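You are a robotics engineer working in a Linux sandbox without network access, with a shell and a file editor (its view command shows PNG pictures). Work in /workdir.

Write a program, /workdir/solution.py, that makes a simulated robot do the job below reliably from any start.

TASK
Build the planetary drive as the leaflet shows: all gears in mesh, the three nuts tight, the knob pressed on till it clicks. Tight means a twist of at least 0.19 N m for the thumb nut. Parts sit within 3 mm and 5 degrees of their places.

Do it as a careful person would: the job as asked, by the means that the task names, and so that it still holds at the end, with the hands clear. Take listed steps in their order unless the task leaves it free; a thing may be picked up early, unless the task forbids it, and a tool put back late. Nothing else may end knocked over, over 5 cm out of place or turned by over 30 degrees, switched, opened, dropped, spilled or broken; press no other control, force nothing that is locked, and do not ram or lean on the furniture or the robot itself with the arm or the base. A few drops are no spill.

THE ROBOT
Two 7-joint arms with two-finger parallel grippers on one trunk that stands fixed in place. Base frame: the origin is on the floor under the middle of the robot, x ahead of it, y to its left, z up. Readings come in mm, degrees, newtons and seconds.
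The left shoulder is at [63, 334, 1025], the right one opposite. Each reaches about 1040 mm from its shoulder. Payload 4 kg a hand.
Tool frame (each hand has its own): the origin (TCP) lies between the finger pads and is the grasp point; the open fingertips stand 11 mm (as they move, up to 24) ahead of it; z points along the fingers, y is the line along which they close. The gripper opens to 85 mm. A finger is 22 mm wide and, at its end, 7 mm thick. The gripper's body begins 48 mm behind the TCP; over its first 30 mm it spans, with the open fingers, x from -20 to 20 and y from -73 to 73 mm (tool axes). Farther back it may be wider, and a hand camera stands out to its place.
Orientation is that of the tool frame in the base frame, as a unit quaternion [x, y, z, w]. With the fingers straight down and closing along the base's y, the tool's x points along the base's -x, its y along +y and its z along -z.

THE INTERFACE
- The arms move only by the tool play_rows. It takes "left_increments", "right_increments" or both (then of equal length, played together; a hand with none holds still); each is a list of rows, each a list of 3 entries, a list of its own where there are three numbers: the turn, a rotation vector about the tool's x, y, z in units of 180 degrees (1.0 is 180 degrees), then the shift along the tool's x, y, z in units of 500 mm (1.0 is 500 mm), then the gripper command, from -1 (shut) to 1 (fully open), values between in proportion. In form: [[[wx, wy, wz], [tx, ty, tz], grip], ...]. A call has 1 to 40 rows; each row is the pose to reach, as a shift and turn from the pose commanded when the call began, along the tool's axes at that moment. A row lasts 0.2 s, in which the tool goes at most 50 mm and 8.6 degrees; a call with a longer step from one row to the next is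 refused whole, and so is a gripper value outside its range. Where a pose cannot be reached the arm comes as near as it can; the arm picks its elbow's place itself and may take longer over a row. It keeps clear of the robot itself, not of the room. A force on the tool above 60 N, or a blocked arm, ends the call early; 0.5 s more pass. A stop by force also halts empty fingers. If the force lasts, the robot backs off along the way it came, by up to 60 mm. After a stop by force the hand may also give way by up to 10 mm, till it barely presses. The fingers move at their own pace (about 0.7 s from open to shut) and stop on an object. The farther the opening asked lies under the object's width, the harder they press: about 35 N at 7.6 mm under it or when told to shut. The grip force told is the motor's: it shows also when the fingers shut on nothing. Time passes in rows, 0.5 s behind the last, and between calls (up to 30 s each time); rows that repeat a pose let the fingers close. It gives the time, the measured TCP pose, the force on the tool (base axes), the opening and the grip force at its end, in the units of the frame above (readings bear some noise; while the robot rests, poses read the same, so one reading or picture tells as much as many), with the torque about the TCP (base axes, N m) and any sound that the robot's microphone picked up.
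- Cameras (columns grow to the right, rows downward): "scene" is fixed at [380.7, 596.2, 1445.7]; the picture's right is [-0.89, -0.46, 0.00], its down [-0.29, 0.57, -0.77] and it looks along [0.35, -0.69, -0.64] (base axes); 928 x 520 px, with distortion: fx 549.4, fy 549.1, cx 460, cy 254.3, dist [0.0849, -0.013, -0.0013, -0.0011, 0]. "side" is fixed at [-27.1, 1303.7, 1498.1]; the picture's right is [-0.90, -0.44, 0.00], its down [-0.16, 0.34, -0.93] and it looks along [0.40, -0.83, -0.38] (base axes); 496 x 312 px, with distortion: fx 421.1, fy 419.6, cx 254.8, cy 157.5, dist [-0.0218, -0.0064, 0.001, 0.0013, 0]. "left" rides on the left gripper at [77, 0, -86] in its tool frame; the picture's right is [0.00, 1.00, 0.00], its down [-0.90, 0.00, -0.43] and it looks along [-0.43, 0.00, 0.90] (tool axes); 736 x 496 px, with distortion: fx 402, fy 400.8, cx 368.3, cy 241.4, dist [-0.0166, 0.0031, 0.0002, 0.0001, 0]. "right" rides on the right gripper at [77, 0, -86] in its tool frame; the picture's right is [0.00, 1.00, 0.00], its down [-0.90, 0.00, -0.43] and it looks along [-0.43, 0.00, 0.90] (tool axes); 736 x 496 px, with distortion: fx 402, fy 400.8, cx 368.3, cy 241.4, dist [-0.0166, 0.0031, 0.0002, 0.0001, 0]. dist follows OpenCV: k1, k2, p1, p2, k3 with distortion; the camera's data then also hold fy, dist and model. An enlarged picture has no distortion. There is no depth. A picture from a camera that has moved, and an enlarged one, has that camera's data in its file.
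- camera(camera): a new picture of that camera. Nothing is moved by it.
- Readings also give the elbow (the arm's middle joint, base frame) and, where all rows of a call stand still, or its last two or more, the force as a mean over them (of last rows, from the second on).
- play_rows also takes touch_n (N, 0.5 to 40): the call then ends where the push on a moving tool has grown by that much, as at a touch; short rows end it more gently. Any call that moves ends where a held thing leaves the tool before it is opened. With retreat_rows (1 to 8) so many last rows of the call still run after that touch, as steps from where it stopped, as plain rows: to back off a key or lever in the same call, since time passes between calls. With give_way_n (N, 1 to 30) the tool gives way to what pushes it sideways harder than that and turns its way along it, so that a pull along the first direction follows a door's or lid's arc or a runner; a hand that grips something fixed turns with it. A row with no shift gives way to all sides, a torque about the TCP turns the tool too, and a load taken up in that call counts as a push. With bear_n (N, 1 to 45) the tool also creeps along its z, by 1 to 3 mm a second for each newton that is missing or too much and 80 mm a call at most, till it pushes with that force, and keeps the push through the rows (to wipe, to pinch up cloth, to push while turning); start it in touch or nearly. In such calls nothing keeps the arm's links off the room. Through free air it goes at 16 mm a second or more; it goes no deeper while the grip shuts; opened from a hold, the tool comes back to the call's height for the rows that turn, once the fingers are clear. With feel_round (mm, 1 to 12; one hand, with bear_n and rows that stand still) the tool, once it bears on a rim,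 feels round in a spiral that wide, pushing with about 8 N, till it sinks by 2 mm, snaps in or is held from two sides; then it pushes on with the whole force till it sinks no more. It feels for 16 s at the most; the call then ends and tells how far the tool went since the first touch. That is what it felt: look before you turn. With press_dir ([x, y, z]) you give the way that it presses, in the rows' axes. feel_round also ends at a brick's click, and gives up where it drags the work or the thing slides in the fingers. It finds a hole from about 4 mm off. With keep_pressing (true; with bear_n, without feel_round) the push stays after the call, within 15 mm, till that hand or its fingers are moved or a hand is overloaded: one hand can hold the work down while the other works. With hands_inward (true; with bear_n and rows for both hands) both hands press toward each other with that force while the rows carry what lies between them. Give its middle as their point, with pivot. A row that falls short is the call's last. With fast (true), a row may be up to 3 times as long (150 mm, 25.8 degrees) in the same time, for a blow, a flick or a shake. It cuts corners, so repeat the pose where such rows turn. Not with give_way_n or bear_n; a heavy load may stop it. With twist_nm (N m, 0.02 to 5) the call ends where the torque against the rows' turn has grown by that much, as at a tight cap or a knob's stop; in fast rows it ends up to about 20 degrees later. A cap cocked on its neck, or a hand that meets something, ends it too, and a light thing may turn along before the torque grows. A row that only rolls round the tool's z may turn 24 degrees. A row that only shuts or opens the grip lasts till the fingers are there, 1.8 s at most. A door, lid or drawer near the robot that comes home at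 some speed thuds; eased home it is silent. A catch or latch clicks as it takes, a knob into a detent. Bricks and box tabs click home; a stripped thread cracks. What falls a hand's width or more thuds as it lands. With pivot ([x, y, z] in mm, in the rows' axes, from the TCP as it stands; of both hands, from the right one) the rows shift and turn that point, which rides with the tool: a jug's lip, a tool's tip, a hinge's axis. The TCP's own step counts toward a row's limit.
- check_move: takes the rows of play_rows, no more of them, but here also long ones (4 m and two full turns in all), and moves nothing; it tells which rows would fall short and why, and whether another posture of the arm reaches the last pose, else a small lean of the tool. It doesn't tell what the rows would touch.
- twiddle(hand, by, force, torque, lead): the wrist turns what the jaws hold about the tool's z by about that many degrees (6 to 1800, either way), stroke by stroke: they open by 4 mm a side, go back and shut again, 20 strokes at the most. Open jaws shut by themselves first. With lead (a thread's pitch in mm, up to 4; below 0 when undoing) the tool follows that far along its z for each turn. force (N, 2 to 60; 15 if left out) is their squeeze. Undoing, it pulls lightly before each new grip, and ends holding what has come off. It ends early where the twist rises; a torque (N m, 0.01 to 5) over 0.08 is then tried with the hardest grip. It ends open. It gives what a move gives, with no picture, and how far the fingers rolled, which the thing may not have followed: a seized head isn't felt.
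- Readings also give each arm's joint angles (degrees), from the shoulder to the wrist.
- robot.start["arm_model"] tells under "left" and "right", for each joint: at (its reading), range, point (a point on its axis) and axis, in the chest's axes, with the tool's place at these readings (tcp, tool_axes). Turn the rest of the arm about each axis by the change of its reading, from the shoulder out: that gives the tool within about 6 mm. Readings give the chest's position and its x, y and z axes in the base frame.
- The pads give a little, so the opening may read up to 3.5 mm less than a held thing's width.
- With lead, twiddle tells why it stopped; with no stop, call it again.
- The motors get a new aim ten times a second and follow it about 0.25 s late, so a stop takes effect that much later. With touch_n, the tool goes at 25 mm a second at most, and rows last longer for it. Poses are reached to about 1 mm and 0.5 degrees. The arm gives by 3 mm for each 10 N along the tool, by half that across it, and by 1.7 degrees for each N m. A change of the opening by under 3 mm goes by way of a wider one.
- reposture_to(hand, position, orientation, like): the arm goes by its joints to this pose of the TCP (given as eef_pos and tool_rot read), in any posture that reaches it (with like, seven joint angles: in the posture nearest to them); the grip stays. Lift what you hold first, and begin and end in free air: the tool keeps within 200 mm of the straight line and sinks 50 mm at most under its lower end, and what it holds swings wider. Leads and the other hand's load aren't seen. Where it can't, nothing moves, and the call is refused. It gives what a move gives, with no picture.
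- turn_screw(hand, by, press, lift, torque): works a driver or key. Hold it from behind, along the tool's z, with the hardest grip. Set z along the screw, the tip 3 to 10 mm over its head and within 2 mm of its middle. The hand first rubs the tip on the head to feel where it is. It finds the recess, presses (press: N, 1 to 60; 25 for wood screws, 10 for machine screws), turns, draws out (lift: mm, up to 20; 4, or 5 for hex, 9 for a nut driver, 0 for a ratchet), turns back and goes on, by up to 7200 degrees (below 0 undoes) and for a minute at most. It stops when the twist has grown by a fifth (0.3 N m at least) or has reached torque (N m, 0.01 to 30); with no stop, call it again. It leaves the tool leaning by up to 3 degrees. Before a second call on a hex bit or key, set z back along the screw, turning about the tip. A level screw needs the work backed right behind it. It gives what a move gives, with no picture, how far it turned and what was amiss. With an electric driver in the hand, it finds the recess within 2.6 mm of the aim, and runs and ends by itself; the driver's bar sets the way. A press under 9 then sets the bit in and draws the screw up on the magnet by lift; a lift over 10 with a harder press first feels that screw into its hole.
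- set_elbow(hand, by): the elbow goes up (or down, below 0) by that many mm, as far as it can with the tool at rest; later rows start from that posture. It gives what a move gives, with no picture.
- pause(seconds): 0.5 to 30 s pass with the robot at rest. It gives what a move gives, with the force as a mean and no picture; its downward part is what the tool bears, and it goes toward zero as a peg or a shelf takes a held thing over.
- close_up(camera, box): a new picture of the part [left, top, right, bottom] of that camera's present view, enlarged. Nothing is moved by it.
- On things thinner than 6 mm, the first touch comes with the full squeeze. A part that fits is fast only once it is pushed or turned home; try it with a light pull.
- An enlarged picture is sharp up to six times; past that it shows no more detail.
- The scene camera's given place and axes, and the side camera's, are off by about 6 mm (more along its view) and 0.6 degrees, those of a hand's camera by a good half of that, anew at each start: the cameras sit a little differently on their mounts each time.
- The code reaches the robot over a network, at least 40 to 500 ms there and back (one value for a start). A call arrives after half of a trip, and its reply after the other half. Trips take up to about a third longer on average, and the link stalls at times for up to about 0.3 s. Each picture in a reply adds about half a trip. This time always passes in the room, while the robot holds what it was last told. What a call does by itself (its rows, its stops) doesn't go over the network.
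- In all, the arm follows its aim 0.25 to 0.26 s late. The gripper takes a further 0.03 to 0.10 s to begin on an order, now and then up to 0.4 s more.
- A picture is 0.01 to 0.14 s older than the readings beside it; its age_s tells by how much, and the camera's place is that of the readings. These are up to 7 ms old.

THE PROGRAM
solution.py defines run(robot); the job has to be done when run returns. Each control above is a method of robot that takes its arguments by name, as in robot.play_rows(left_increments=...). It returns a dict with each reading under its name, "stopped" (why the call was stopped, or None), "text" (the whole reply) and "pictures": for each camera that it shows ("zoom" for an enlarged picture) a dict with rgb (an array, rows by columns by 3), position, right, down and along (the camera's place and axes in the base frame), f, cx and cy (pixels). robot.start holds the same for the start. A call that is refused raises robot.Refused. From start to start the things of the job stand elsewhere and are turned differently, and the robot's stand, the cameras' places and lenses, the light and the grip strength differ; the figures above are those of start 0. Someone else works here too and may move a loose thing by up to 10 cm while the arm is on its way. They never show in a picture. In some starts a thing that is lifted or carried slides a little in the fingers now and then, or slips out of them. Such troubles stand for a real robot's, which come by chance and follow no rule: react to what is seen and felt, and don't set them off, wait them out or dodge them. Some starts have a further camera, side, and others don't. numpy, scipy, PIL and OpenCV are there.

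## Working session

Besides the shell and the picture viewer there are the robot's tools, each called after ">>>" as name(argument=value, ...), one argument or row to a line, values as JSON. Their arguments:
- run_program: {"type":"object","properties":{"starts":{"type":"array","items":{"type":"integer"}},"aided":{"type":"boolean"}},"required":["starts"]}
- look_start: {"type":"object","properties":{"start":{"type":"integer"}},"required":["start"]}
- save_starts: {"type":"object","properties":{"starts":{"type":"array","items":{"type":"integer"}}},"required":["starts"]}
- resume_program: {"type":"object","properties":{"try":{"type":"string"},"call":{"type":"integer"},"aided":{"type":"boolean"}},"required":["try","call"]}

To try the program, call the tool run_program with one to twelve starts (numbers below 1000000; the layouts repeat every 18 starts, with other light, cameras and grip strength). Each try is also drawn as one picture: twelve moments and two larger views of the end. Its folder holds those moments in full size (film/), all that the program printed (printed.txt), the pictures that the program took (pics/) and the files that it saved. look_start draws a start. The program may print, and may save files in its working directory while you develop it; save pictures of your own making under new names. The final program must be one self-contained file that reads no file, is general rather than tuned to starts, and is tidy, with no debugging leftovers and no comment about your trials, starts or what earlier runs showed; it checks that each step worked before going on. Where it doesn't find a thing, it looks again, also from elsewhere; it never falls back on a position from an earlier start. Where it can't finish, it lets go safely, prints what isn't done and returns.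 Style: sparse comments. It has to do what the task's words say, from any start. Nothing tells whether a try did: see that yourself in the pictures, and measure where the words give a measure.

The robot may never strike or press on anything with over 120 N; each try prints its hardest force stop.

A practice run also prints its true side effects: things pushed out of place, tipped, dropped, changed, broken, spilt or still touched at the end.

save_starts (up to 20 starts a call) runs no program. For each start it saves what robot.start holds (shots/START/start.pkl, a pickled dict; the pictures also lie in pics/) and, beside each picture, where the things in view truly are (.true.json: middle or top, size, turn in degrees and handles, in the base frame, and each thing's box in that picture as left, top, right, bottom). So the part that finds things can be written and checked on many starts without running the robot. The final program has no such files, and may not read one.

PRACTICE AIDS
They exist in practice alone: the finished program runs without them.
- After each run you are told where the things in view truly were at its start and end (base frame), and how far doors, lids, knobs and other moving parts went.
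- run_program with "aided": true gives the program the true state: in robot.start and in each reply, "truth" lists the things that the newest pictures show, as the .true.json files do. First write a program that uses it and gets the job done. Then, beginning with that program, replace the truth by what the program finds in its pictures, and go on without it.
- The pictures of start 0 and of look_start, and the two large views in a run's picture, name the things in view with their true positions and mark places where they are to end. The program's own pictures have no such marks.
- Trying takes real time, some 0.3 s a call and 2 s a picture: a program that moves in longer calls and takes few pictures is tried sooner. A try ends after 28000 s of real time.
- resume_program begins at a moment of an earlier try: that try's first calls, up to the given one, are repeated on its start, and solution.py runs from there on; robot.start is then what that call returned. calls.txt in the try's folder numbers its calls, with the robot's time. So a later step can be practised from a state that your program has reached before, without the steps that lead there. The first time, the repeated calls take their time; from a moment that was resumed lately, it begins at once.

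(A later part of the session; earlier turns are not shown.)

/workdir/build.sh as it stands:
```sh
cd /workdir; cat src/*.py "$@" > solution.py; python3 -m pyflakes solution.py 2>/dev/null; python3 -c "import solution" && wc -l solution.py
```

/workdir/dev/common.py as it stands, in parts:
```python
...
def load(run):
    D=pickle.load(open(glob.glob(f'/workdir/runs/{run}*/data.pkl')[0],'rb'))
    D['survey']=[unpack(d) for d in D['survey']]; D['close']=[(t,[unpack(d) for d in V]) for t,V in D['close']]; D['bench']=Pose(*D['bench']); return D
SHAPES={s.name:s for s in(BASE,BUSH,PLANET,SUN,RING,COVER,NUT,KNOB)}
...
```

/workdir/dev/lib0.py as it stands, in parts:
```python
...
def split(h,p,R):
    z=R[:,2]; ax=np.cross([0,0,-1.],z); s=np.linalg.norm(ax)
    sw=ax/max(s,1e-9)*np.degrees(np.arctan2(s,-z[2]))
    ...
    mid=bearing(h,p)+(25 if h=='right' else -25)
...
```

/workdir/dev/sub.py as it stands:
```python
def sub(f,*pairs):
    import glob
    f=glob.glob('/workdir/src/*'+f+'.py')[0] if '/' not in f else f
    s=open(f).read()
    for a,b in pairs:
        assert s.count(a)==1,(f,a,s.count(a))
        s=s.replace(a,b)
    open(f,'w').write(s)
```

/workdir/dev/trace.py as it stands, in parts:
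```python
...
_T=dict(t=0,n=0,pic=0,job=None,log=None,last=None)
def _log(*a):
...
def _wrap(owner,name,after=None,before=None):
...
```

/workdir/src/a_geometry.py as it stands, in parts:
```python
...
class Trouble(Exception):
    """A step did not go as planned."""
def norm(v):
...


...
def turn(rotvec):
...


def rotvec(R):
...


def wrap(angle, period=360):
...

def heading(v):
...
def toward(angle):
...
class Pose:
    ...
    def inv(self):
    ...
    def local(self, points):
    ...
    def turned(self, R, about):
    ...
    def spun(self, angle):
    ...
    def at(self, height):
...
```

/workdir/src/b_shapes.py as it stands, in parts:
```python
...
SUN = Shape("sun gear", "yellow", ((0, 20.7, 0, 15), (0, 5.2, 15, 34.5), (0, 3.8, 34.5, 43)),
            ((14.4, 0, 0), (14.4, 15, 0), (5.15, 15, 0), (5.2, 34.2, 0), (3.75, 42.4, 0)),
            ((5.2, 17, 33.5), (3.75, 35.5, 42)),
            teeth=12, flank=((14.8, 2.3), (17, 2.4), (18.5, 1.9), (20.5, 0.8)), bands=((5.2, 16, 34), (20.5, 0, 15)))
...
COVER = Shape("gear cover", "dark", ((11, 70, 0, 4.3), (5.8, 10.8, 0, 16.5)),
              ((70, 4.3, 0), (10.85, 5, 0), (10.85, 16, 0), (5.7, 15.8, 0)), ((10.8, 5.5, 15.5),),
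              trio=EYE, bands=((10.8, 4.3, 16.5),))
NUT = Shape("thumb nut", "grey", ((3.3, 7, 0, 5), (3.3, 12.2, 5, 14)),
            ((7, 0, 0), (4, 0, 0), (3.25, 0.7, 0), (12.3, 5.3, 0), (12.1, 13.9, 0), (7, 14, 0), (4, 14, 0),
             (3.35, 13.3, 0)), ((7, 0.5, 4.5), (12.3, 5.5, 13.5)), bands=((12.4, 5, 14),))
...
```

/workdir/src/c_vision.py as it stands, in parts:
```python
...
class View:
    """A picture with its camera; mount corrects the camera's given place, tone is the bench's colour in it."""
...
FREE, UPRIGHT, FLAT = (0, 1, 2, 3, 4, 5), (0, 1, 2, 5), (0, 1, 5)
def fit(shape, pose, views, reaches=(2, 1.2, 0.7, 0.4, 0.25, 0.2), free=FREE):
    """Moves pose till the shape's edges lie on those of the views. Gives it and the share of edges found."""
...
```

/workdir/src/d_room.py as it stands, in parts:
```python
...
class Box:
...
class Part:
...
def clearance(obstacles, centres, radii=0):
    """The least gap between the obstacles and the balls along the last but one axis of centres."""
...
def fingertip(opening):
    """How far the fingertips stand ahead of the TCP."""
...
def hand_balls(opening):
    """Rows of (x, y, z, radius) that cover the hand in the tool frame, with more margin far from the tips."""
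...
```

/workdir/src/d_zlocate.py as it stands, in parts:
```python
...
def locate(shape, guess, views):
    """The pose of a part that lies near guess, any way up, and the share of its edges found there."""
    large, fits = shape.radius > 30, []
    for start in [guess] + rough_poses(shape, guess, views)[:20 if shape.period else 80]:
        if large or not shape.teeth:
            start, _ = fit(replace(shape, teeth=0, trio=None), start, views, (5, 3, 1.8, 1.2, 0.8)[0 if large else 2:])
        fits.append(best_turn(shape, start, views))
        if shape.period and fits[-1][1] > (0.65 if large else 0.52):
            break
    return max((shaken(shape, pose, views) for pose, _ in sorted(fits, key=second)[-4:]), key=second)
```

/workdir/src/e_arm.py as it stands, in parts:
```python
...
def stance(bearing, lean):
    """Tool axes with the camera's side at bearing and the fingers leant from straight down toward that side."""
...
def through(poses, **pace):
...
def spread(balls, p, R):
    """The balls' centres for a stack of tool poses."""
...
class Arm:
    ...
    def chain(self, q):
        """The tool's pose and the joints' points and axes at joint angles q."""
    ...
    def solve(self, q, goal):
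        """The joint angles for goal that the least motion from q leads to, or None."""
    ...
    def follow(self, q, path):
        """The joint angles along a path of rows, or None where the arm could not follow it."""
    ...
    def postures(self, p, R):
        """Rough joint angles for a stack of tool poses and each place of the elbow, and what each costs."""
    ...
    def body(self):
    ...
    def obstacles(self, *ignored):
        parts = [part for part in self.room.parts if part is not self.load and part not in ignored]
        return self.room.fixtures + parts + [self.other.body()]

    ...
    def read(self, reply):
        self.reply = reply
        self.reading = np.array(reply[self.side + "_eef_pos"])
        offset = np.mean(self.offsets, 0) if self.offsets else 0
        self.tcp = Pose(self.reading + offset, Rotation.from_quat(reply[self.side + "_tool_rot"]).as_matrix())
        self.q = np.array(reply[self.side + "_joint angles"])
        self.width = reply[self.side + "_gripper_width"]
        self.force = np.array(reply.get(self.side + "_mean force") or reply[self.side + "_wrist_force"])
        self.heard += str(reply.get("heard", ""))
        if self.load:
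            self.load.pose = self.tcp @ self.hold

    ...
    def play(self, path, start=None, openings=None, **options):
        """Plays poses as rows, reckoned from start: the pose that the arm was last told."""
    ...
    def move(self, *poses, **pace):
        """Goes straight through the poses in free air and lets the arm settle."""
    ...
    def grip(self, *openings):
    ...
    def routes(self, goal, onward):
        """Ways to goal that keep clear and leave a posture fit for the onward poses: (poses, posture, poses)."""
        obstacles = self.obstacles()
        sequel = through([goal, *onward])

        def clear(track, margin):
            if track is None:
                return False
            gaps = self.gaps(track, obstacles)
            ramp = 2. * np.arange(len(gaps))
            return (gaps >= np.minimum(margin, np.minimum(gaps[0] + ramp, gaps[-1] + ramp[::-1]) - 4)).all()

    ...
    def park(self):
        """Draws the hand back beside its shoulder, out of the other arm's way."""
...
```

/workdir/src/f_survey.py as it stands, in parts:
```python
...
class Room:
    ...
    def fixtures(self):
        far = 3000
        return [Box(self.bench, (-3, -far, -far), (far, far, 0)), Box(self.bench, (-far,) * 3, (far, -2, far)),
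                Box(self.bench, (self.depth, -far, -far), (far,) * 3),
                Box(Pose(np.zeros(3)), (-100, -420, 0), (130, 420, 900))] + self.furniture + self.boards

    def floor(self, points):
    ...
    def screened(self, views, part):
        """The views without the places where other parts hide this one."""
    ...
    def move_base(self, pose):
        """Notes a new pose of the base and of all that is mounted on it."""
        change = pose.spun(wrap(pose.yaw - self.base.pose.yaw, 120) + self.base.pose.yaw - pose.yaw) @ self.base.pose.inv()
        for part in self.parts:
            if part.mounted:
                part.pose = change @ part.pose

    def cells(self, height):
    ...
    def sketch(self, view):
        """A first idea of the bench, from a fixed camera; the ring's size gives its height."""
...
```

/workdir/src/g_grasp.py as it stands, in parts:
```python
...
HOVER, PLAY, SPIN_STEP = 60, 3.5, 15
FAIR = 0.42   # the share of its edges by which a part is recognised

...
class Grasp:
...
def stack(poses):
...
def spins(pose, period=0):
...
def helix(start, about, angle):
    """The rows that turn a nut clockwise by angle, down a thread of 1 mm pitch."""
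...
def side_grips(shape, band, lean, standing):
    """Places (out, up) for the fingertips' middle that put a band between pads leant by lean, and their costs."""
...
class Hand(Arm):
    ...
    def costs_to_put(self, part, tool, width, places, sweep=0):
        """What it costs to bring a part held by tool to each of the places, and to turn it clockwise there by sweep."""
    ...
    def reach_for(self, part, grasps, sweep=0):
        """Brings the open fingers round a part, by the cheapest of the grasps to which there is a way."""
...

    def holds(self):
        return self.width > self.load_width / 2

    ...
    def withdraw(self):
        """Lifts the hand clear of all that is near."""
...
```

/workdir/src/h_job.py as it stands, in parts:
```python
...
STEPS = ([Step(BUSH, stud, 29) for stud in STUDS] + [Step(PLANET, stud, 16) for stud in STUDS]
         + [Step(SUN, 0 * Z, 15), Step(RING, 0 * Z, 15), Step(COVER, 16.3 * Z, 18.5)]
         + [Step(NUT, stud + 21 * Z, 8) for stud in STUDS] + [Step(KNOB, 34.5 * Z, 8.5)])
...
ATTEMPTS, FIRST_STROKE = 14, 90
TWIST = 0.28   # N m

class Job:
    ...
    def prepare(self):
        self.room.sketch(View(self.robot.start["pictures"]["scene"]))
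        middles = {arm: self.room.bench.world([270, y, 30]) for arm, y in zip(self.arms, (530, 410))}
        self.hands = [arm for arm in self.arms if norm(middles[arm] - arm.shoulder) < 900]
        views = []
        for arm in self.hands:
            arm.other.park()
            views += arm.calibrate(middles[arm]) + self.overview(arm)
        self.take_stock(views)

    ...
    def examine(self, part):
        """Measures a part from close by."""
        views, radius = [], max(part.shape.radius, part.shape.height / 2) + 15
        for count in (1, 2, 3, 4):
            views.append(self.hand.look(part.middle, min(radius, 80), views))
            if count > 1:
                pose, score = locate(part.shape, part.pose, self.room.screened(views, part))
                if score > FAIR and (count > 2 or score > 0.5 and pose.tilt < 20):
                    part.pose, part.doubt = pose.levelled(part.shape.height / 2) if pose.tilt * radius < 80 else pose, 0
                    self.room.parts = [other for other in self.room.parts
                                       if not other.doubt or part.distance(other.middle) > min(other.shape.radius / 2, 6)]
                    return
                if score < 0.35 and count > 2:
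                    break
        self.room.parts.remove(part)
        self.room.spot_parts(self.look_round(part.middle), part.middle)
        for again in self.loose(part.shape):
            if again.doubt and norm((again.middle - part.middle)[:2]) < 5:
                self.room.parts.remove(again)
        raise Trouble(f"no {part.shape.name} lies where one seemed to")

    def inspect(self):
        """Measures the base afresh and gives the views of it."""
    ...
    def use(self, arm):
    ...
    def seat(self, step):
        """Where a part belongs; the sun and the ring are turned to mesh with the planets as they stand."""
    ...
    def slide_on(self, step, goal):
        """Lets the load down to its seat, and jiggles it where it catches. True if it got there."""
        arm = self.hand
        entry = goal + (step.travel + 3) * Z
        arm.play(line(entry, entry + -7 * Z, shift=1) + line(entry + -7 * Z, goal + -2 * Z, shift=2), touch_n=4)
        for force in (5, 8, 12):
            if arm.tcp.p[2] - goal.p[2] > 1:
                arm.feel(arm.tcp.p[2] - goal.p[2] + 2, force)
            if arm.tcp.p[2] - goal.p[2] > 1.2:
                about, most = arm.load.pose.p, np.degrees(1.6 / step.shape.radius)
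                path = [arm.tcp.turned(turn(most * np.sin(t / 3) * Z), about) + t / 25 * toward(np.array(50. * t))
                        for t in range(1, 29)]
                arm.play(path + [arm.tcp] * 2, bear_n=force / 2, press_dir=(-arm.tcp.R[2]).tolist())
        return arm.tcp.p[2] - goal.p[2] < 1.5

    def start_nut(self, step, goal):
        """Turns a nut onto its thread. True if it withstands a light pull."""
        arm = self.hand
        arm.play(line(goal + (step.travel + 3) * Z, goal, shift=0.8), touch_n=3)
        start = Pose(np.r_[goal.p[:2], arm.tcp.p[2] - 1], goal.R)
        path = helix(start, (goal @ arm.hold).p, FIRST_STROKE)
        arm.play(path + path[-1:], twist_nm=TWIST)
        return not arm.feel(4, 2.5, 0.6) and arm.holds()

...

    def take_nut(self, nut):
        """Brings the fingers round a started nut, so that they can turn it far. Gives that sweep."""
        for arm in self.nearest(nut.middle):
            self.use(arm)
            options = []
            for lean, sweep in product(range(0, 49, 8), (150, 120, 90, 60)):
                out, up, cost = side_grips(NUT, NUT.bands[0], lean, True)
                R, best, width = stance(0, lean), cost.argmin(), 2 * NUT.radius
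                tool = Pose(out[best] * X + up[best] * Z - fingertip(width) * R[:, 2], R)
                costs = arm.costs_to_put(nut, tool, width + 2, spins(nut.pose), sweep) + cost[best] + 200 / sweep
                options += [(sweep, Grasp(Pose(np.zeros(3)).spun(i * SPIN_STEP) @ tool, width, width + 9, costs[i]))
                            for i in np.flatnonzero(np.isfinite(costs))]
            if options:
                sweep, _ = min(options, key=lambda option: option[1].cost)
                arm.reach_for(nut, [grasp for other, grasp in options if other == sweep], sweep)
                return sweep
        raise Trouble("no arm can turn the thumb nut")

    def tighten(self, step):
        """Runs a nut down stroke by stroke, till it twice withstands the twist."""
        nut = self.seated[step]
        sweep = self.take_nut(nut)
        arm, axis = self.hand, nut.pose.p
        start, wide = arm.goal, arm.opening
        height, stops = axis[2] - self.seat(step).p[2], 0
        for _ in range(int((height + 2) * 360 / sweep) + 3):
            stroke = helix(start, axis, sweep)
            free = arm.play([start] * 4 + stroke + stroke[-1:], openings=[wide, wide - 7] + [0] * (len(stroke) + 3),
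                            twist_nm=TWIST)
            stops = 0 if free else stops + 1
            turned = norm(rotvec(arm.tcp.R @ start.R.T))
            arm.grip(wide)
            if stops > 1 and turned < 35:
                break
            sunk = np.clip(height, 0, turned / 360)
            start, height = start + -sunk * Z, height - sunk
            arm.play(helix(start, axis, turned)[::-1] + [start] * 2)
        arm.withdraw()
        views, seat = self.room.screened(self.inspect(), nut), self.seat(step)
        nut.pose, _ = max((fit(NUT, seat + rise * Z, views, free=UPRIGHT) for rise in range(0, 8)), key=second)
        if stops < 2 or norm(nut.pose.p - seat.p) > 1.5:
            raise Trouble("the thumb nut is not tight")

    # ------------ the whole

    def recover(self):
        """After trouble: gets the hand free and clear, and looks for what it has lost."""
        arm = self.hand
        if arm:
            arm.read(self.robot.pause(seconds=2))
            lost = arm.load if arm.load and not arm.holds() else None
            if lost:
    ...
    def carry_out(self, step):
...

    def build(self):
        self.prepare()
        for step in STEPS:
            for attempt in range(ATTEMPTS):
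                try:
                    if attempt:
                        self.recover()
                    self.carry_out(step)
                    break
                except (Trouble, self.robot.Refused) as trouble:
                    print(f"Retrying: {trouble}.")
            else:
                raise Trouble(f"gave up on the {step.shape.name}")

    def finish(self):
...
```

View /workdir/runs/013_start11/film.png

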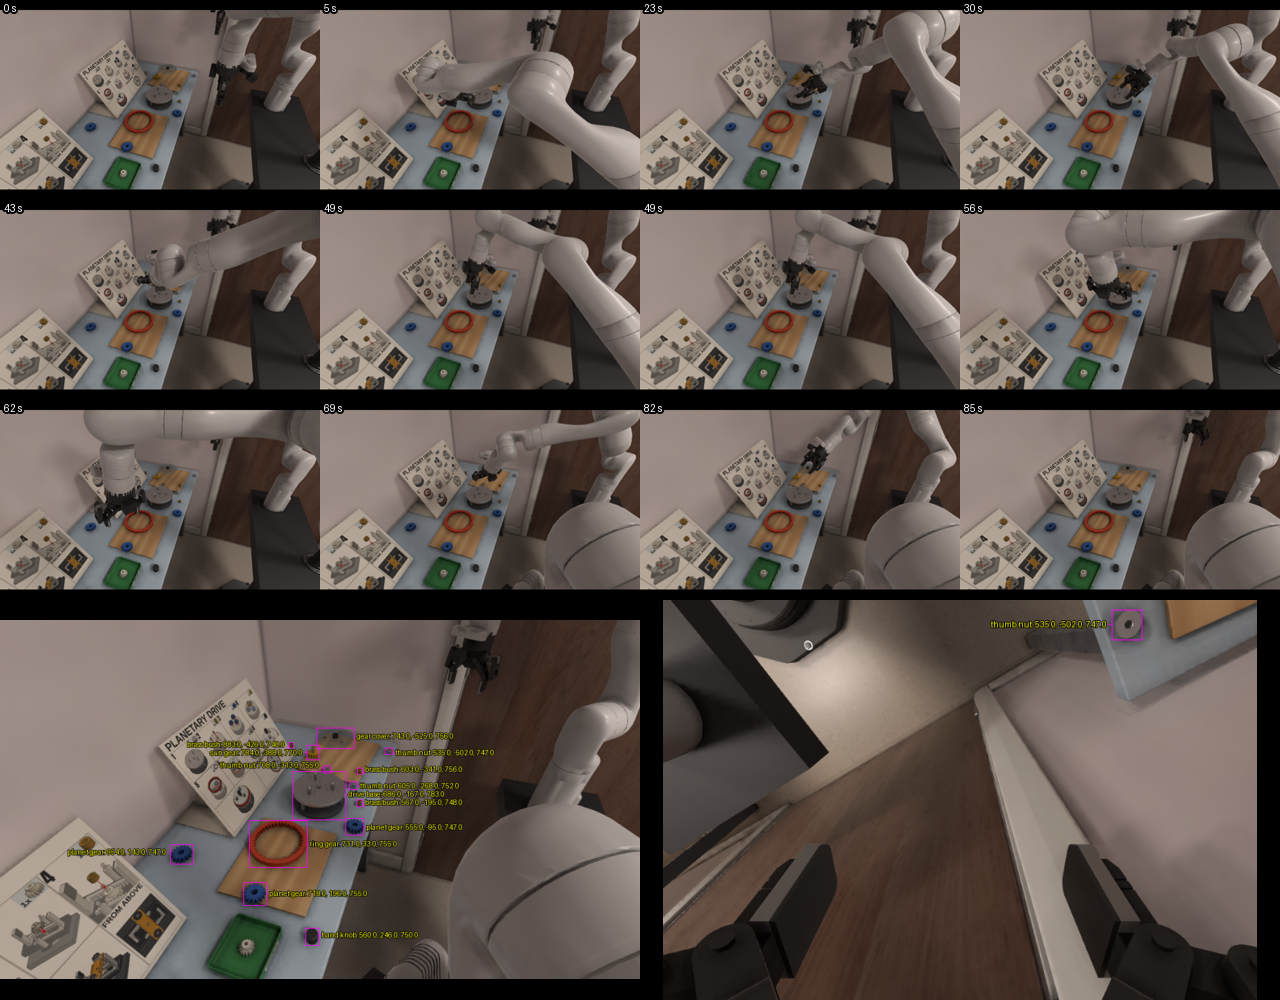

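```bash
cd /workdir && cat > dev/mkstate.py <<'E'
import sys,glob
run,call=sys.argv[1],int(sys.argv[2])
S=[eval(l) for l in open(glob.glob(f'/workdir/runs/{run}*/states.txt')[0])]
S=[s for s in S if s['call']==call][0]
if len(sys.argv)>3: S['last']=int(sys.argv[3])
open('/workdir/dev/state.py','w').write('STATE='+repr(S)+'\n')
E
python3 dev/mkstate.py 013_start15 505
cat >> dev/trace.py <<'E'
ATTEMPTS=5
def _pm(a,*poses,**pace):
    tr=a.follow(a.q,through([a.tcp,*poses],shift=15,spin=5)); return tr and (tr[-1],len(through([a.tcp,*poses],**pace)))
def _am(r,b,a,*p,**k):
    if b:
        e=a.chain(a.q)[1][3]-a.chain(b[0])[1][3]
        if norm(e)>12: _log('   elbow',a.side,b[1],e.round(),a.q.round(),b[0].round())
_wrap(Arm,'move',_am,_pm)
E
cat > dev/x1.py <<'E'
def extra(o): return [l[:150] for l in o['text'].split('\n') if not l.startswith(('t:','left_','right_','chest','right joints','left joints'))]
def _build(j):
    j.prepare(); step=STEPS[9]; nut=j.seated[step]
    sweep=j.take_nut(nut); arm=j.hand; axis=nut.pose.p; start,wide=arm.goal,arm.opening
    _log('tips',nut.pose.local(start.at(fingertip(24.4))),'nut',j.seat(step).local(nut.pose.p))
    def show(tag): _log(tag,round(norm(rotvec(arm.tcp.R@start.R.T))),arm.force,np.array(arm.reply['right_moment']),arm.width,arm.reply['right_finger_force'],extra(arm.reply))
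    def back():
        t=norm(rotvec(arm.tcp.R@start.R.T)); arm.grip(wide); arm.play(helix(start,axis,t)[::-1]+[start]*2)
    def curve():
        arm.play([start]*4,openings=[wide,wide-7,0,0]); cmd=start
        for p in helix(start,axis,66):
            arm.play([p,p],start=cmd); cmd=p; show('step')
        back()
    curve()
    for tw in (.28,.28,.22):
        arm.play([start]*4,openings=[wide,wide-7,0,0]); s=helix(start,axis,90); arm.play(s+s[-1:],start=start,twist_nm=tw); show('sep'); back()
    for n in (4,4,7,7):
        s=helix(start,axis,90); arm.play([start]*n+s+s[-1:],openings=[wide,wide-7]+[0]*(len(s)+n-1),twist_nm=.28); show(f'joint{n}'); back()
    for k in range(2):
        arm.play([start]*4,openings=[wide,wide-7,0,0]); s=[start.turned(turn(-a*Z),axis) for a in range(3,91,3)]; arm.play(s+s[-1:],start=start,twist_nm=.28); show('slow'); back()
    for lean in (24,16):
        out,up,cost=side_grips(NUT,NUT.bands[0],lean,True); i=cost.argmin(); b=heading(axis-arm.shoulder)+30; R=stance(b,lean)
        start=Pose(axis+out[i]*toward(b)+up[i]*Z-fingertip(24.4)*R[:,2],R); _log('lean',lean,out[i],up[i])
        arm.move(arm.tcp+30*Z,start+30*Z); arm.move(start,shift=5); curve()
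        for tw in (.28,.28):
            arm.play([start]*4,openings=[wide,wide-7,0,0]); s=helix(start,axis,66); arm.play(s+s[-1:],start=start,twist_nm=tw); show('sep'); back()
    arm.withdraw()
Job.build=_build
E
sh build.sh dev/state.py dev/trace.py dev/x1.py
```

```text
1932 solution.py
```

>>> resume_program(
  try="013_start15",
  call=505,
)

```text
start 15: the program ran to its end; ended at 1465 s after 100 calls; force stops 0; side effects: none; picture: runs/014_start15/film.png
truly, at the start (base frame, mm): drive base middle [736.0, -74.0, 783.0], turned -89.0 degrees; brass bush middle [629.0, 7.0, 748.0], turned 111.0 degrees; planet gear middle [729.0, 269.0, 755.0], turned -125.0 degrees; brass bush middle [575.0, -138.0, 748.0], turned -6.0 degrees; planet gear middle [536.0, 44.0, 747.0], turned -49.0 degrees; brass bush middle [705.0, 36.0, 748.0], turned 110.0 degrees; planet gear middle [560.0, 285.0, 747.0], turned -174.0 degrees; sun gear middle [561.0, -268.0, 762.0], turned -161.0 degrees; ring gear middle [735.0, 138.0, 755.0], turned -90.0 degrees; gear cover middle [720.0, -400.0, 756.0], turned 135.0 degrees; thumb nut middle [618.0, -122.0, 747.0], turned -40.0 degrees; thumb nut middle [557.0, -180.0, 747.0], turned -89.0 degrees; thumb nut middle [740.0, -257.0, 755.0], turned -82.0 degrees; hand knob middle [571.0, -68.0, 750.0], turned 55.0 degrees; ring gear board middle [707.0, 185.0, 744.0], turned -90.0 degrees; new pinion middle [677.0, 410.0, 754.0], turned -90.0 degrees
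truly, at the end (base frame, mm): drive base middle [736.0, -74.0, 783.0], turned -89.0 degrees; brass bush middle [777.0, -73.0, 806.0], turned 104.0 degrees; planet gear middle [715.0, -39.0, 805.0], turned 121.0 degrees; brass bush middle [715.0, -39.0, 806.0], turned -14.0 degrees; planet gear middle [717.0, -109.0, 805.0], turned -116.0 degrees; brass bush middle [716.0, -109.0, 806.0], turned 109.0 degrees; planet gear middle [776.0, -73.0, 805.0], turned 145.0 degrees; sun gear middle [736.0, -74.0, 820.0], turned -150.0 degrees; ring gear middle [737.0, -75.0, 805.0], turned -72.0 degrees; gear cover middle [736.0, -73.0, 823.0], turned 150.0 degrees; thumb nut middle [776.0, -73.0, 826.0], turned -80.0 degrees; thumb nut middle [557.0, -180.0, 747.0], turned -89.0 degrees; thumb nut middle [740.0, -257.0, 755.0], turned -82.0 degrees; hand knob middle [571.0, -68.0, 750.0], turned 55.0 degrees; sun gear board middle [707.0, -305.0, 744.0], turned -90.0 degrees; gripper body middle [677.0, 600.0, 785.0], turned -90.0 degrees
Not done: thumb nut, thumb nut, thumb nut, hand knob.
```

```bash
cd /workdir; grep -v "{'" runs/014*/trace.txt | cut -c1-210
```

```text
1275 c514   reach right thumb nut lean 32 world 32 cost 2.03 glance 0.86 (120,)
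1275 c514 tips [1.94 7.24 9.  ] nut [ 0.16 -0.34  0.41]
1278 c516 step 7 [ 3.3  2.3 -0.3] [ 0.06 -0.05  0.  ] 24.9 34.6 []
1280 c517 step 14 [ 1.9  1.6 -0.2] [-0.07 -0.16  0.26] 24.0 35.0 []
1281 c518 step 21 [2.9 3.3 0. ] [-0.03 -0.16  0.23] 24.6 34.5 []
1282 c519 step 28 [ 5.5  4.9 -0.7] [ 0.15 -0.07  0.35] 24.6 35.3 []
1283 c520 step 36 [5.  3.9 0.8] [ 0.12 -0.09 -0.03] 24.6 33.9 []
1285 c521 step 44 [ 4.1  3.  -0.7] [ 0.02 -0.17  0.13] 24.0 34.7 []
1286 c522 step 51 [2.6 3.1 0.8] [-0.13 -0.09  0.17] 24.2 35.1 []
1287 c523 step 58 [5.8 2.4 0.7] [ 0.21 -0.16  0.17] 24.8 34.1 []
1289 c524 step 66 [1.4 1.3 0.5] [ 0.17  0.06 -0.03] 24.8 34.7 []
1297 c528 sep 22 [2.4 1.6 0. ] [ 0.03 -0.01  0.02] 24.7 34.7 ['stopped in row 5 (right hand): the torque grew by the amount asked; the commanded pose is now the measured one']
1307 c532 sep 82 [0.9 0.7 0.5] [ 0.17 -0.04  0.03] 24.9 34.2 ['stopped in row 14 (right hand): the torque grew by the amount asked; the commanded pose is now the measured one']
1316 c536 sep 17 [-1.5 -0.4 -0.6] [-0.01 -0.01 -0.15] 24.1 34.8 ['stopped in row 3 (right hand): the torque grew by the amount asked; the commanded pose is now the measured one']
1324 c539 joint4 90 [6.4 1.3 0.3] [-0.02 -0.14  0.37] 24.7 35.2 []
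1335 c542 joint4 90 [4.5 1.2 2.4] [-0.03 -0.03  0.08] 24.7 34.4 []
1346 c545 joint7 90 [ 0.7 -0.1  2.2] [-0.14  0.03  0.21] 24.9 35.3 []
1357 c548 joint7 90 [ 3.7 -0.6  0. ] [-0.04 -0.07  0.34] 24.7 34.9 []
1368 c552 slow 23 [-0.1 -0.3  0.1] [-0.07 -0.04  0.01] 24.4 34.6 ['stopped in row 9 (right hand): the torque grew by the amount asked; the commanded pose is now the measured one']
1376 c556 slow 20 [-0.7  0.9  0.9] [-0.08 -0.06 -0.09] 24.5 35.0 ['stopped in row 8 (right hand): the torque grew by the amount asked; the commanded pose is now the measured one']
1379 c558 lean 24 6.0 7.0
1387 c562 step 7 [ 3.3  0.3 -0.1] [0.09 0.04 0.2 ] 24.7 34.9 []
1389 c563 step 15 [ 1.  -0.6  0.3] [-0.08 -0.13  0.12] 24.7 34.9 []
1390 c564 step 22 [-1.3 -2.4  0.4] [0.08 0.   0.2 ] 24.0 34.7 []
1391 c565 step 29 [ 2.5 -1.9  1.5] [-0.06 -0.08  0.36] 24.7 34.6 []
1393 c566 step 36 [ 1.  -3.2  1.1] [0.1  0.02 0.2 ] 24.7 34.8 []
1394 c567 step 44 [ 2.3 -2.4 -0.4] [-0.07 -0.08  0.14] 24.7 34.5 []
1395 c568 step 51 [ 4.2 -4.1  0. ] [ 0.01 -0.05  0.15] 24.3 34.1 []
1397 c569 step 58 [ 0.1 -3.9 -0.1] [-0.07  0.03  0.32] 24.3 34.2 []
1398 c570 step 66 [-0.4 -4.6  0.7] [-0.09  0.04  0.21] 24.6 35.0 []
1410 c574 sep 66 [-1.5 -2.8  1.3] [-0.04 -0.03  0.17] 24.9 35.4 []
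1417 c578 sep 1 [0.6 1.1 1. ] [ 0.04 -0.06 -0.09] 24.8 34.8 ['stopped in row 2 (right hand): the torque grew by the amount asked; the commanded pose is now the measured one']
1420 c580 lean 16 6.0 6.0
1428 c584 step 7 [2.9 0.6 1.6] [ 0.03 -0.09  0.16] 24.5 35.2 []
1429 c585 step 15 [0.7 0.1 0.8] [-0.01  0.    0.17] 24.5 35.0 []
1430 c586 step 22 [0.5 0.  2.6] [-0.05 -0.06  0.12] 24.4 34.6 []
1432 c587 step 29 [1.7 0.3 3.5] [ 0.05 -0.06  0.41] 24.4 34.8 []
1433 c588 step 37 [ 0.8 -1.6  1.1] [-0.11 -0.03  0.27] 24.9 35.2 []
1434 c589 step 44 [ 0.2 -2.9  1.3] [0.07 0.05 0.16] 24.9 34.7 []
1436 c590 step 51 [-1.7 -3.8  0.5] [0.01 0.05 0.12] 24.4 34.4 []
1437 c591 step 58 [ 0.1 -3.8  1.6] [-0.04  0.    0.4 ] 24.4 35.0 []
1438 c592 step 66 [ 0.3 -2.9 -0.6] [-0.03 -0.08  0.25] 24.6 35.3 []
1447 c596 sep 30 [ 0.3 -2.2 -0.1] [-0.04  0.04 -0.09] 24.3 34.2 ['stopped in row 6 (right hand): the torque grew by the amount asked; the commanded pose is now the measured one']
1454 c600 sep 1 [ 0.3 -0.5  0. ] [-0.1  -0.04 -0.11] 24.2 34.9 ['stopped in row 2 (right hand): the torque grew by the amount asked; the commanded pose is now the measured one']
1465 c605 END
```

```bash
cd /workdir && cat > dev/fake.py <<'E'
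exec(open('/workdir/dev/common.py').read())
class Fake:
    class Refused(Exception): pass
    def __init__(s,n): s.start=pickle.load(open(f'/workdir/shots/{n%18}/start.pkl','rb'))
def job_from(run,idx):
    d=glob.glob(f'/workdir/runs/{run}')[0]; S=[eval(l) for l in open(d+'/states.txt')]; S=S[idx] if idx<0 else [s for s in S if s['call']==idx][0]
    r=Fake(int(d.split('start')[1])); r.start['arm_model']=S['model']; j=Job(r)
    g=lambda a:Pose(np.array(a[0]),turn(a[1])); m=j.room
    box=lambda B:[Box(g(a),np.array(l),np.array(h),s) for a,l,h,s in B]
    m.bench,m.depth,m.furniture,m.boards=g(S['bench']),S['depth'],box(S['furn']),box(S['boards']); m.parts=[Part(SHAPES[n],g(a),d,k) for n,a,d,k in S['parts']]; m.base=m.parts[0]
    j.hands=[j.arms[i] for i in S['hands']]; j.hand=None if S['hand'] is None else j.arms[S['hand']]
    j.seated={STEPS[s]:m.parts[p] for s,p in S['seated']}; j.done=STEPS[:S['done']]
    for a in j.arms: a.park()
    return j
def _play(s,path,start=None,openings=None,**k):
    tr=s.follow(s.q,through([s.tcp]+list(path),shift=15,spin=5))
    if tr is None: s.reply=dict(stopped='fake unreachable'); return False
    s.q=tr[-1]; s.tcp=path[-1]
    if openings: s.opening=s.width=openings[-1]
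    return True
def _rep(s,q): s.q=q; s.tcp=s.chain(q)[0]
Arm.play=_play; Arm.reposture=_rep
E
cat > dev/an16.py <<'E'
exec(open('/workdir/dev/fake.py').read())
j=job_from('013_start15',-1); nut=j.seated[STEPS[10]]; arm=j.hand; print(arm.limits)
def rf(part,grasps,sweep):
    for g in sorted(grasps,key=lambda g:g.cost)[:6]:
        goal=part.pose@g.tool; print(sweep,round(g.cost,2),round(180-goal.tilt),round(heading(goal.R[:,0])))
        rough,c=(a[0] for a in arm.postures((goal.p+60*Z)[None],goal.R[None])); print('  ',c)
        q=arm.solve(rough[c.argmin()],goal+60*Z); print('  ',q)
        for i,p in enumerate(through([goal+60*Z,goal]+helix(goal,part.pose.p,sweep))):
            n=arm.solve(q,p)
            if n is None or abs(n-q).max()>20: print('   fails',i,q,n); break
            q=n
arm.reach_for=rf; j.take_nut(nut)
E
python3 dev/an16.py
```

```text
[[-175. -126. -175.    2. -175. -117. -175.]
 [ 175.  126.  175.  145.  175.  117.  175.]]
60 4.0 32 2
   [1.53 0.76 0.3  0.06 0.   0.1  0.38 0.89 2.53 1.76 1.3  2.92  inf  inf  inf 3.97]
   [ 44.1   45.4   27.39  77.04  -9.31  31.9  -20.96]
60 4.06 24 107
   [3.14 2.38 1.91 1.67 1.61 1.71 2.   2.57 5.16  inf 5.56 3.3  2.62 2.71 3.   3.57]
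   [ 14.3   72.49  20.39  10.   -43.86  99.74  91.9 ]
60 4.08 32 107
   [2.88 2.11 1.65 1.41 1.35 1.44 1.74 2.38 5.85  inf 4.17 2.57 2.35 2.44 2.74 3.38]
   [ 11.33  73.56  20.4   11.27 -51.71  99.78  94.64]
60 4.18 48 2
   [1.53 0.76 0.3  0.57 2.74 2.67 0.66 0.89 2.53 1.76 1.3  1.57 3.74 5.35 1.9  2.15]
   [  22.59   43.49  -17.4    93.03   93.8    32.98 -109.15]
60 4.2 40 2
   [1.53 0.76 0.3  0.3  0.7  0.36 0.38 0.89 2.53 1.76 1.3  1.34  inf  inf 3.2  3.  ]
   [ 35.6   41.93   7.13  85.88  40.96  21.91 -64.55]
60 4.22 40 107
   [3.08 2.32 1.85 1.61 1.56 1.65 1.99 2.67  inf  inf 3.56 2.61 2.56 2.65 2.99 3.67]
   [  8.2   76.06  20.3   10.28 -59.56 100.89  96.39]
```

```bash
cd /workdir && cat > dev/an16.py <<'E'
exec(open('/workdir/dev/fake.py').read())
j=job_from('013_start15',-1); nut=j.seated[STEPS[10]]; arm=j.hand
print([(p.shape.name,p.pose.p.round(1).tolist(),p.doubt) for p in j.room.parts if p.shape in (NUT,SUN,COVER)])
def rf(part,grasps,sweep):
    for g in sorted(grasps,key=lambda g:g.cost)[:4]:
        goal=part.pose@g.tool; arm.width=33; print(len(list(arm.routes(goal+60*Z,[goal]+helix(goal,part.pose.p,sweep)))))
arm.reach_for=rf; j.take_nut(nut)
for lean in (8,16,24,32):
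    out, up, cost = side_grips(NUT, NUT.bands[0], lean, True)
    R, best, width = stance(0, lean), cost.argmin(), 2 * NUT.radius
    tool = Pose(out[best] * X + up[best] * Z - fingertip(width) * R[:, 2], R)
    p,R=stack([q@tool for q in spins(Pose(nut.pose.p))]); b=hand_balls(33.4)
    print(lean,out[best],up[best],np.roll(clearance(arm.obstacles(nut),spread(b,p,R),b[:,3]),8)[:19].round(1))
    for a in j.arms: print('    ',np.roll(a.postures(p,R)[1].min(1),8)[:19].round(1))
E
python3 dev/an16.py; grep -v "{'" runs/013_start15/trace.txt | grep -A14 -m1 "STEP 10" | cut -c1-120;  grep -B6 -m1 "no way" runs/013_start15/trace.txt
```

```text
[('gear cover', [735.8, -78.5, 815.1], 0.0), ('sun gear', [735.9, -79.1, 800.7], 0.0), ('thumb nut', [774.0, -81.7, 818.7], 0.0), ('thumb nut', [718.5, -47.4, 820.1], 0.0), ('thumb nut', [741.1, -258.3, 749.3], 2.73770981602747), ('thumb nut', [820.4, 141.9, 741.3], 3.1444954826100298)]
61
22
22
27
8 3.0 5.0 [-2.6  1.1  4.9  4.9  4.9  4.9  4.9  0.3 -2.6 -1.  -1.3 -0.2  1.6  4.9  4.9  4.9  4.9  4.9  4.9]
     [inf inf inf inf inf 0.7 0.4 0.6 2.1 inf inf inf inf inf inf inf inf inf inf]
     [inf inf inf inf 0.2 0.  0.  0.  0.  0.  0.  0.  0.  0.  0.  0.1 inf inf inf]
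16 6.0 6.0 [-2.2 -1.5  4.   4.4  4.4  4.4  3.4 -1.9 -2.2 -0.6 -0.6  0.8  3.7  4.4  4.4  4.4  4.4  4.4  4.4]
     [inf inf 1.  0.  0.  0.  0.  0.  0.  0.  0.8 inf inf inf inf inf inf inf inf]
     [inf inf inf inf  0.  0.  0.  0.  0.  0.  0.  0.  0.  0.  0.  0. inf inf inf]
24 6.0 7.0 [-0.6  0.5  4.   4.   4.   4.   4.   0.5 -0.6  0.  -0.3  0.7  2.6  4.   4.   4.   4.   4.   4. ]
     [inf inf  0.  0.  0.  0.  0.  0.  0.  0.  0. inf inf inf inf inf inf inf inf]
     [inf inf inf inf  0.  0.  0.  0.  0.  0.  0.  0.  0.  0.  0.  0. inf inf inf]
32 7.5 9.0 [1.7 2.8 4.6 4.6 4.6 4.6 4.6 2.5 1.7 0.1 0.8 1.5 3.2 4.6 4.6 4.6 4.6 4.6 4.6]
     [inf inf  0.  0.  0.  0.  0.  0.  0.  0.  0. inf inf inf inf inf inf inf inf]
     [inf inf inf inf 0.  0.  0.  0.  0.1 0.1 0.  0.  0.  0.  0.  0.  inf inf inf]
2321 c842 STEP 10 thumb nut
2328 c846   locate thumb nut 2 [ 557.52 -180.46  741.34] tilt 0 0.65
2344 c851   reach right thumb nut lean 16 world 16 cost 0.94 glance 0.93 ()
2348 c854   load [-0.8   0.39  0.16] [-0.13 -0.26 -0.04] [0.85, 0.85] 0.85 24.4
2352 c856   stayed True 0.89
2352 c857   load [ 0.03 -0.01 -0.08] [0.03 0.01 0.01] [0.78, 0.78] 0.78 24.4
2358 c861   load [-0.01  0.01  0.01] [-0.13  0.04 -0.04] [0.74, 0.74] 0.74 24.4
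2358 c861   offer [715.75 -40.23 849.95]
2366 c864   inserted True [ 0.05 -0.41  6.02]
2379 c871   inspect right [-0.07 -0.33 -0.  ] -0.4 0.72 0.73
2379 c871   seated [-0.3  -0.04  6.05] -0.0 0.64
2394 c878   reach right thumb nut lean 24 world 24 cost 1.55 glance 0.85 (150,)
2701 c950   inspect right [ 0.68  0.45 -0.25] -1.25 0.73 0.73
2701 c950 !! tighten the thumb nut is not tight
2701 c950 recover
3185 c1087      {'twist_nm': 0.28} STOP [714.3 -44.2 846.5] [-0.2 -0.2  2.2] 24.3
3191 c1090      {'twist_nm': 0.28} STOP [714.6 -43.7 846.8] [-0.5  1.2  1. ] 24.0
3201 c1097   inspect right [ 0.49 -2.04  0.7 ] -0.82 0.71 0.72
3201 c1097 !! tighten the thumb nut is not tight
3201 c1097 recover
3208 c1099 STEP 10 thumb nut
3209 c1100 !! reach_for the right arm finds no way to the thumb nut
```

```bash
cd /workdir && python3 - <<'E'
exec(open('/workdir/dev/sub.py').read())
sub('survey',('''        change = pose.spun(wrap(pose.yaw - self.base.pose.yaw, 120) + self.base.pose.yaw - pose.yaw) @ self.base.pose.inv()
        for part in self.parts:
            if part.mounted:
                part.pose = change @ part.pose
''','''        old = self.base.pose
        for part in self.parts:
            if part.mounted:
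                part.pose = part.pose.turned(turn(wrap(pose.yaw - old.yaw, 120) * Z), old.p) + (pose.p - old.p)
'''),
('''        return [Box(self.bench, (-3, -far, -far), (far, far, 0)), Box(self.bench, (-far,) * 3, (far, -2, far)),
                Box(self.bench, (self.depth, -far, -far), (far,) * 3),
                Box(Pose(np.zeros(3)), (-100, -420, 0), (130, 420, 900))] + self.furniture + self.boards
''','''        top, back_wall = Box(self.bench, (-3, -far, -far), (far, far, 0)), Box(self.bench, (self.depth, -far, -far), (far,) * 3)
        side_wall, doorway = Box(self.bench, (-far,) * 3, (far, -2, far)), Box(self.bench, (-far,) * 3, (-45, 35, far))
        trunk = Box(Pose(np.zeros(3)), (-100, -420, 0), (130, 420, 900))
        return [top, back_wall, side_wall, doorway, trunk] + self.furniture + self.boards
'''))
sub('arm',("return self.room.fixtures + parts + [self.other.body()]","return self.room.fixtures + parts + [self.other.body()] * self.other.parked"),
('''        obstacles = self.obstacles()
        sequel''','''        obstacles = self.obstacles() + [self.other.body()] * (not self.other.parked)
        sequel'''),
("self.force = np.array(reply.get(self.side + \"_mean force\") or reply[self.side + \"_wrist_force\"])","self.force, self.moment = (np.array(reply[self.side + name]) for name in (\"_wrist_force\", \"_moment\"))"))
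sub('grasp',("FAIR = 0.42","FAIR = 0.38"))
sub('zlocate',("0.65 if large else 0.52","0.65 if large else 0.5"))
s=open('src/h_job.py').read()
a=s.index('    def take_nut'); b=s.index('    # ------------ the whole')
s=s[:a]+'''    def take_nut(self, nut):
        """Brings the fingers round a started nut, so that they can turn it far. Gives that sweep."""
        options, width = {}, 2 * NUT.radius
        for arm, lean, sweep in product(self.hands, range(0, 49, 8), (150, 120, 90, 60)):
            out, up, cost = side_grips(NUT, NUT.bands[0], lean, True)
            R, best = stance(0, lean), (cost + abs(out) / 20).argmin()
            tool = Pose(out[best] * X + up[best] * Z - fingertip(width) * R[:, 2], R)
            costs = arm.costs_to_put(nut, tool, width + 2, spins(nut.pose), sweep)
            costs += cost[best] + 200 / sweep + lean / 40 + 0.3 * (arm is not self.hand)
            options.setdefault((arm, sweep), []).extend(
                Grasp(spin @ tool, width, width + 9, cost) for spin, cost in zip(spins(Pose(np.zeros(3))), costs))
        arm, sweep = min(options, key=lambda key: min(grasp.cost for grasp in options[key]))
        self.use(arm)
        arm.reach_for(nut, options[arm, sweep], sweep)
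        return sweep

    def pull_up(self, start, axis, twist):
        """Turns a gripped nut on in small steps. True once it steadily resists with that twist."""
        arm = self.hand
        for _ in range(16):
            goal = start.turned(turn(-3.5 * Z), axis) + 0.3 * arm.force
            arm.play([goal] * 2, start=start)
            start, readings = goal, [arm.twist(axis)]
            while np.mean(readings) > twist:
                if len(readings) == 3:
                    return True
                arm.read(self.robot.pause(seconds=0.5))
                readings.append(arm.twist(axis))
        return False

    def tighten(self, step):
        """Runs a nut down stroke by stroke and pulls it tight."""
        nut = self.seated[step]
        sweep = self.take_nut(nut)
        arm, axis = self.hand, nut.pose.p
        start, wide = arm.goal, arm.opening
        height, twists, snug, tight = axis[2] - self.seat(step).p[2], list(TWISTS), False, False
        for _ in range(int((height + 1.5) * 360 / sweep) + 2 * len(twists)):
            arm.play([start] * 5, openings=[wide, wide - 7, 0, 0, 0])
            if snug:
                snug, tight = False, self.pull_up(start, axis, twists.pop(0))
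            else:
                stroke = helix(start, axis, sweep)
                snug = not arm.play(stroke + stroke[-1:], start=start, twist_nm=SNUG)
            if tight or not twists:
                break
            turned = norm(rotvec(arm.tcp.R @ start.R.T))
            sunk = np.clip(height, 0, turned / 360)
            start, height = start + -sunk * Z, height - sunk
            arm.opening = wide
            arm.play([arm.tcp] * 3 + helix(start, axis, turned)[-2::-1] + [start])
        arm.grip(wide)
        arm.withdraw()
        views, seat = self.room.screened(self.inspect(), nut), self.seat(step)
        nut.pose, _ = max((fit(NUT, seat + rise * Z, views, free=UPRIGHT) for rise in range(8)), key=second)
        if not tight or nut.pose.p[2] - seat.p[2] > 2:
            raise Trouble("the thumb nut is not tight")

'''+s[b:]
open('src/h_job.py','w').write(s)
sub('job',("TWIST = 0.28   # N m","SNUG, TWISTS = 0.18, (0.28, 0.26, 0.235)   # N m; the later twists are for fingers that slip before the first"),
("twist_nm=TWIST)","twist_nm=SNUG)"),
("score > 0.5 and pose.tilt < 20","score > 0.45 and pose.tilt < 20"),
("if arm.tcp.p[2] - goal.p[2] > 1.2:","if arm.tcp.p[2] - goal.p[2] > 2.5:"),
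('''            if arm.tcp.p[2] - goal.p[2] > 2.5:
                about, most = arm.load.pose.p, np.degrees(1.6 / step.shape.radius)
                path = [arm.tcp.turned(turn(most * np.sin(t / 3) * Z), about) + t / 25 * toward(np.array(50. * t))
                        for t in range(1, 29)]
                arm.play(path + [arm.tcp] * 2, bear_n=force / 2, press_dir=(-arm.tcp.R[2]).tolist())
        return arm.tcp.p[2] - goal.p[2] < 1.5
''','''            if arm.tcp.p[2] - goal.p[2] < 2.5:
                break
            about, most = arm.load.pose.p, np.degrees(1.6 / step.shape.radius)
            path = [arm.tcp.turned(turn(most * np.sin(t / 3) * Z), about) + t / 25 * toward(50. * t) for t in range(1, 29)]
            arm.play(path + [arm.tcp] * 2, bear_n=force / 2, press_dir=(-arm.tcp.R[2]).tolist())
        return arm.tcp.p[2] - goal.p[2] < 2.5
'''),
('''    def build(self):
        self.prepare()
        for step in STEPS:
            for attempt in range(ATTEMPTS):
                try:
                    if attempt:
                        self.recover()
                    self.carry_out(step)
                    break
                except (Trouble, self.robot.Refused) as trouble:
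                    print(f"Retrying: {trouble}.")
            else:
                raise Trouble(f"gave up on the {step.shape.name}")
''','''    def persist(self, task, *args):
        for attempt in range(ATTEMPTS):
            try:
                if attempt:
                    self.recover()
                return task(*args)
            except (Trouble, self.robot.Refused) as trouble:
                print(f"Setback: {trouble}.")
        raise Trouble("too many setbacks")

    def build(self):
        self.persist(self.prepare)
        for step in STEPS:
            self.persist(self.carry_out, step)
'''),
('''        self.room.sketch(View(self.robot.start["pictures"]["scene"]))
''','''        self.room.sketch(View(self.robot.camera(camera="scene")["pictures"]["scene"]))
'''))
sub('grasp',('''    def holds(self):''','''    def twist(self, axis):
        """The torque (N m) against a clockwise turn about an upright axis."""
        return self.moment[2] + np.cross(self.tcp.p - axis, self.force)[2] / 1000

    def holds(self):'''))
s=open('dev/trace.py').read()
s+='''_wrap(Hand,'twist',lambda r,b,a,x:_T.setdefault('tw',[]).append(round(float(r),2)))
_wrap(Job,'pull_up',lambda r,b,j,*a:_log('  pull_up',r,_T.pop('tw'),j.hand.reply[j.hand.side+'_finger_force']))
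def _late(j,*a):
    if _T['t']>2900: raise Trouble('dev time limit')
_wrap(Job,'recover',None,_late)
'''
open('dev/trace.py','w').write(s)
E
cat > dev/sum.sh <<'E'
for d in /workdir/runs/$1*; do echo "== $d $(tail -1 $d/trace.txt)"; grep -E '!!|  \*|REFUSED|rearrange|set down|survey|Traceback|Error|inserted False|stayed False|pull_up False' $d/trace.txt | grep -v 'snap' | cut -c1-${2:-150} | head -${3:-14}; done
E
sh build.sh dev/trace.py
```

```text
1929 solution.py
```

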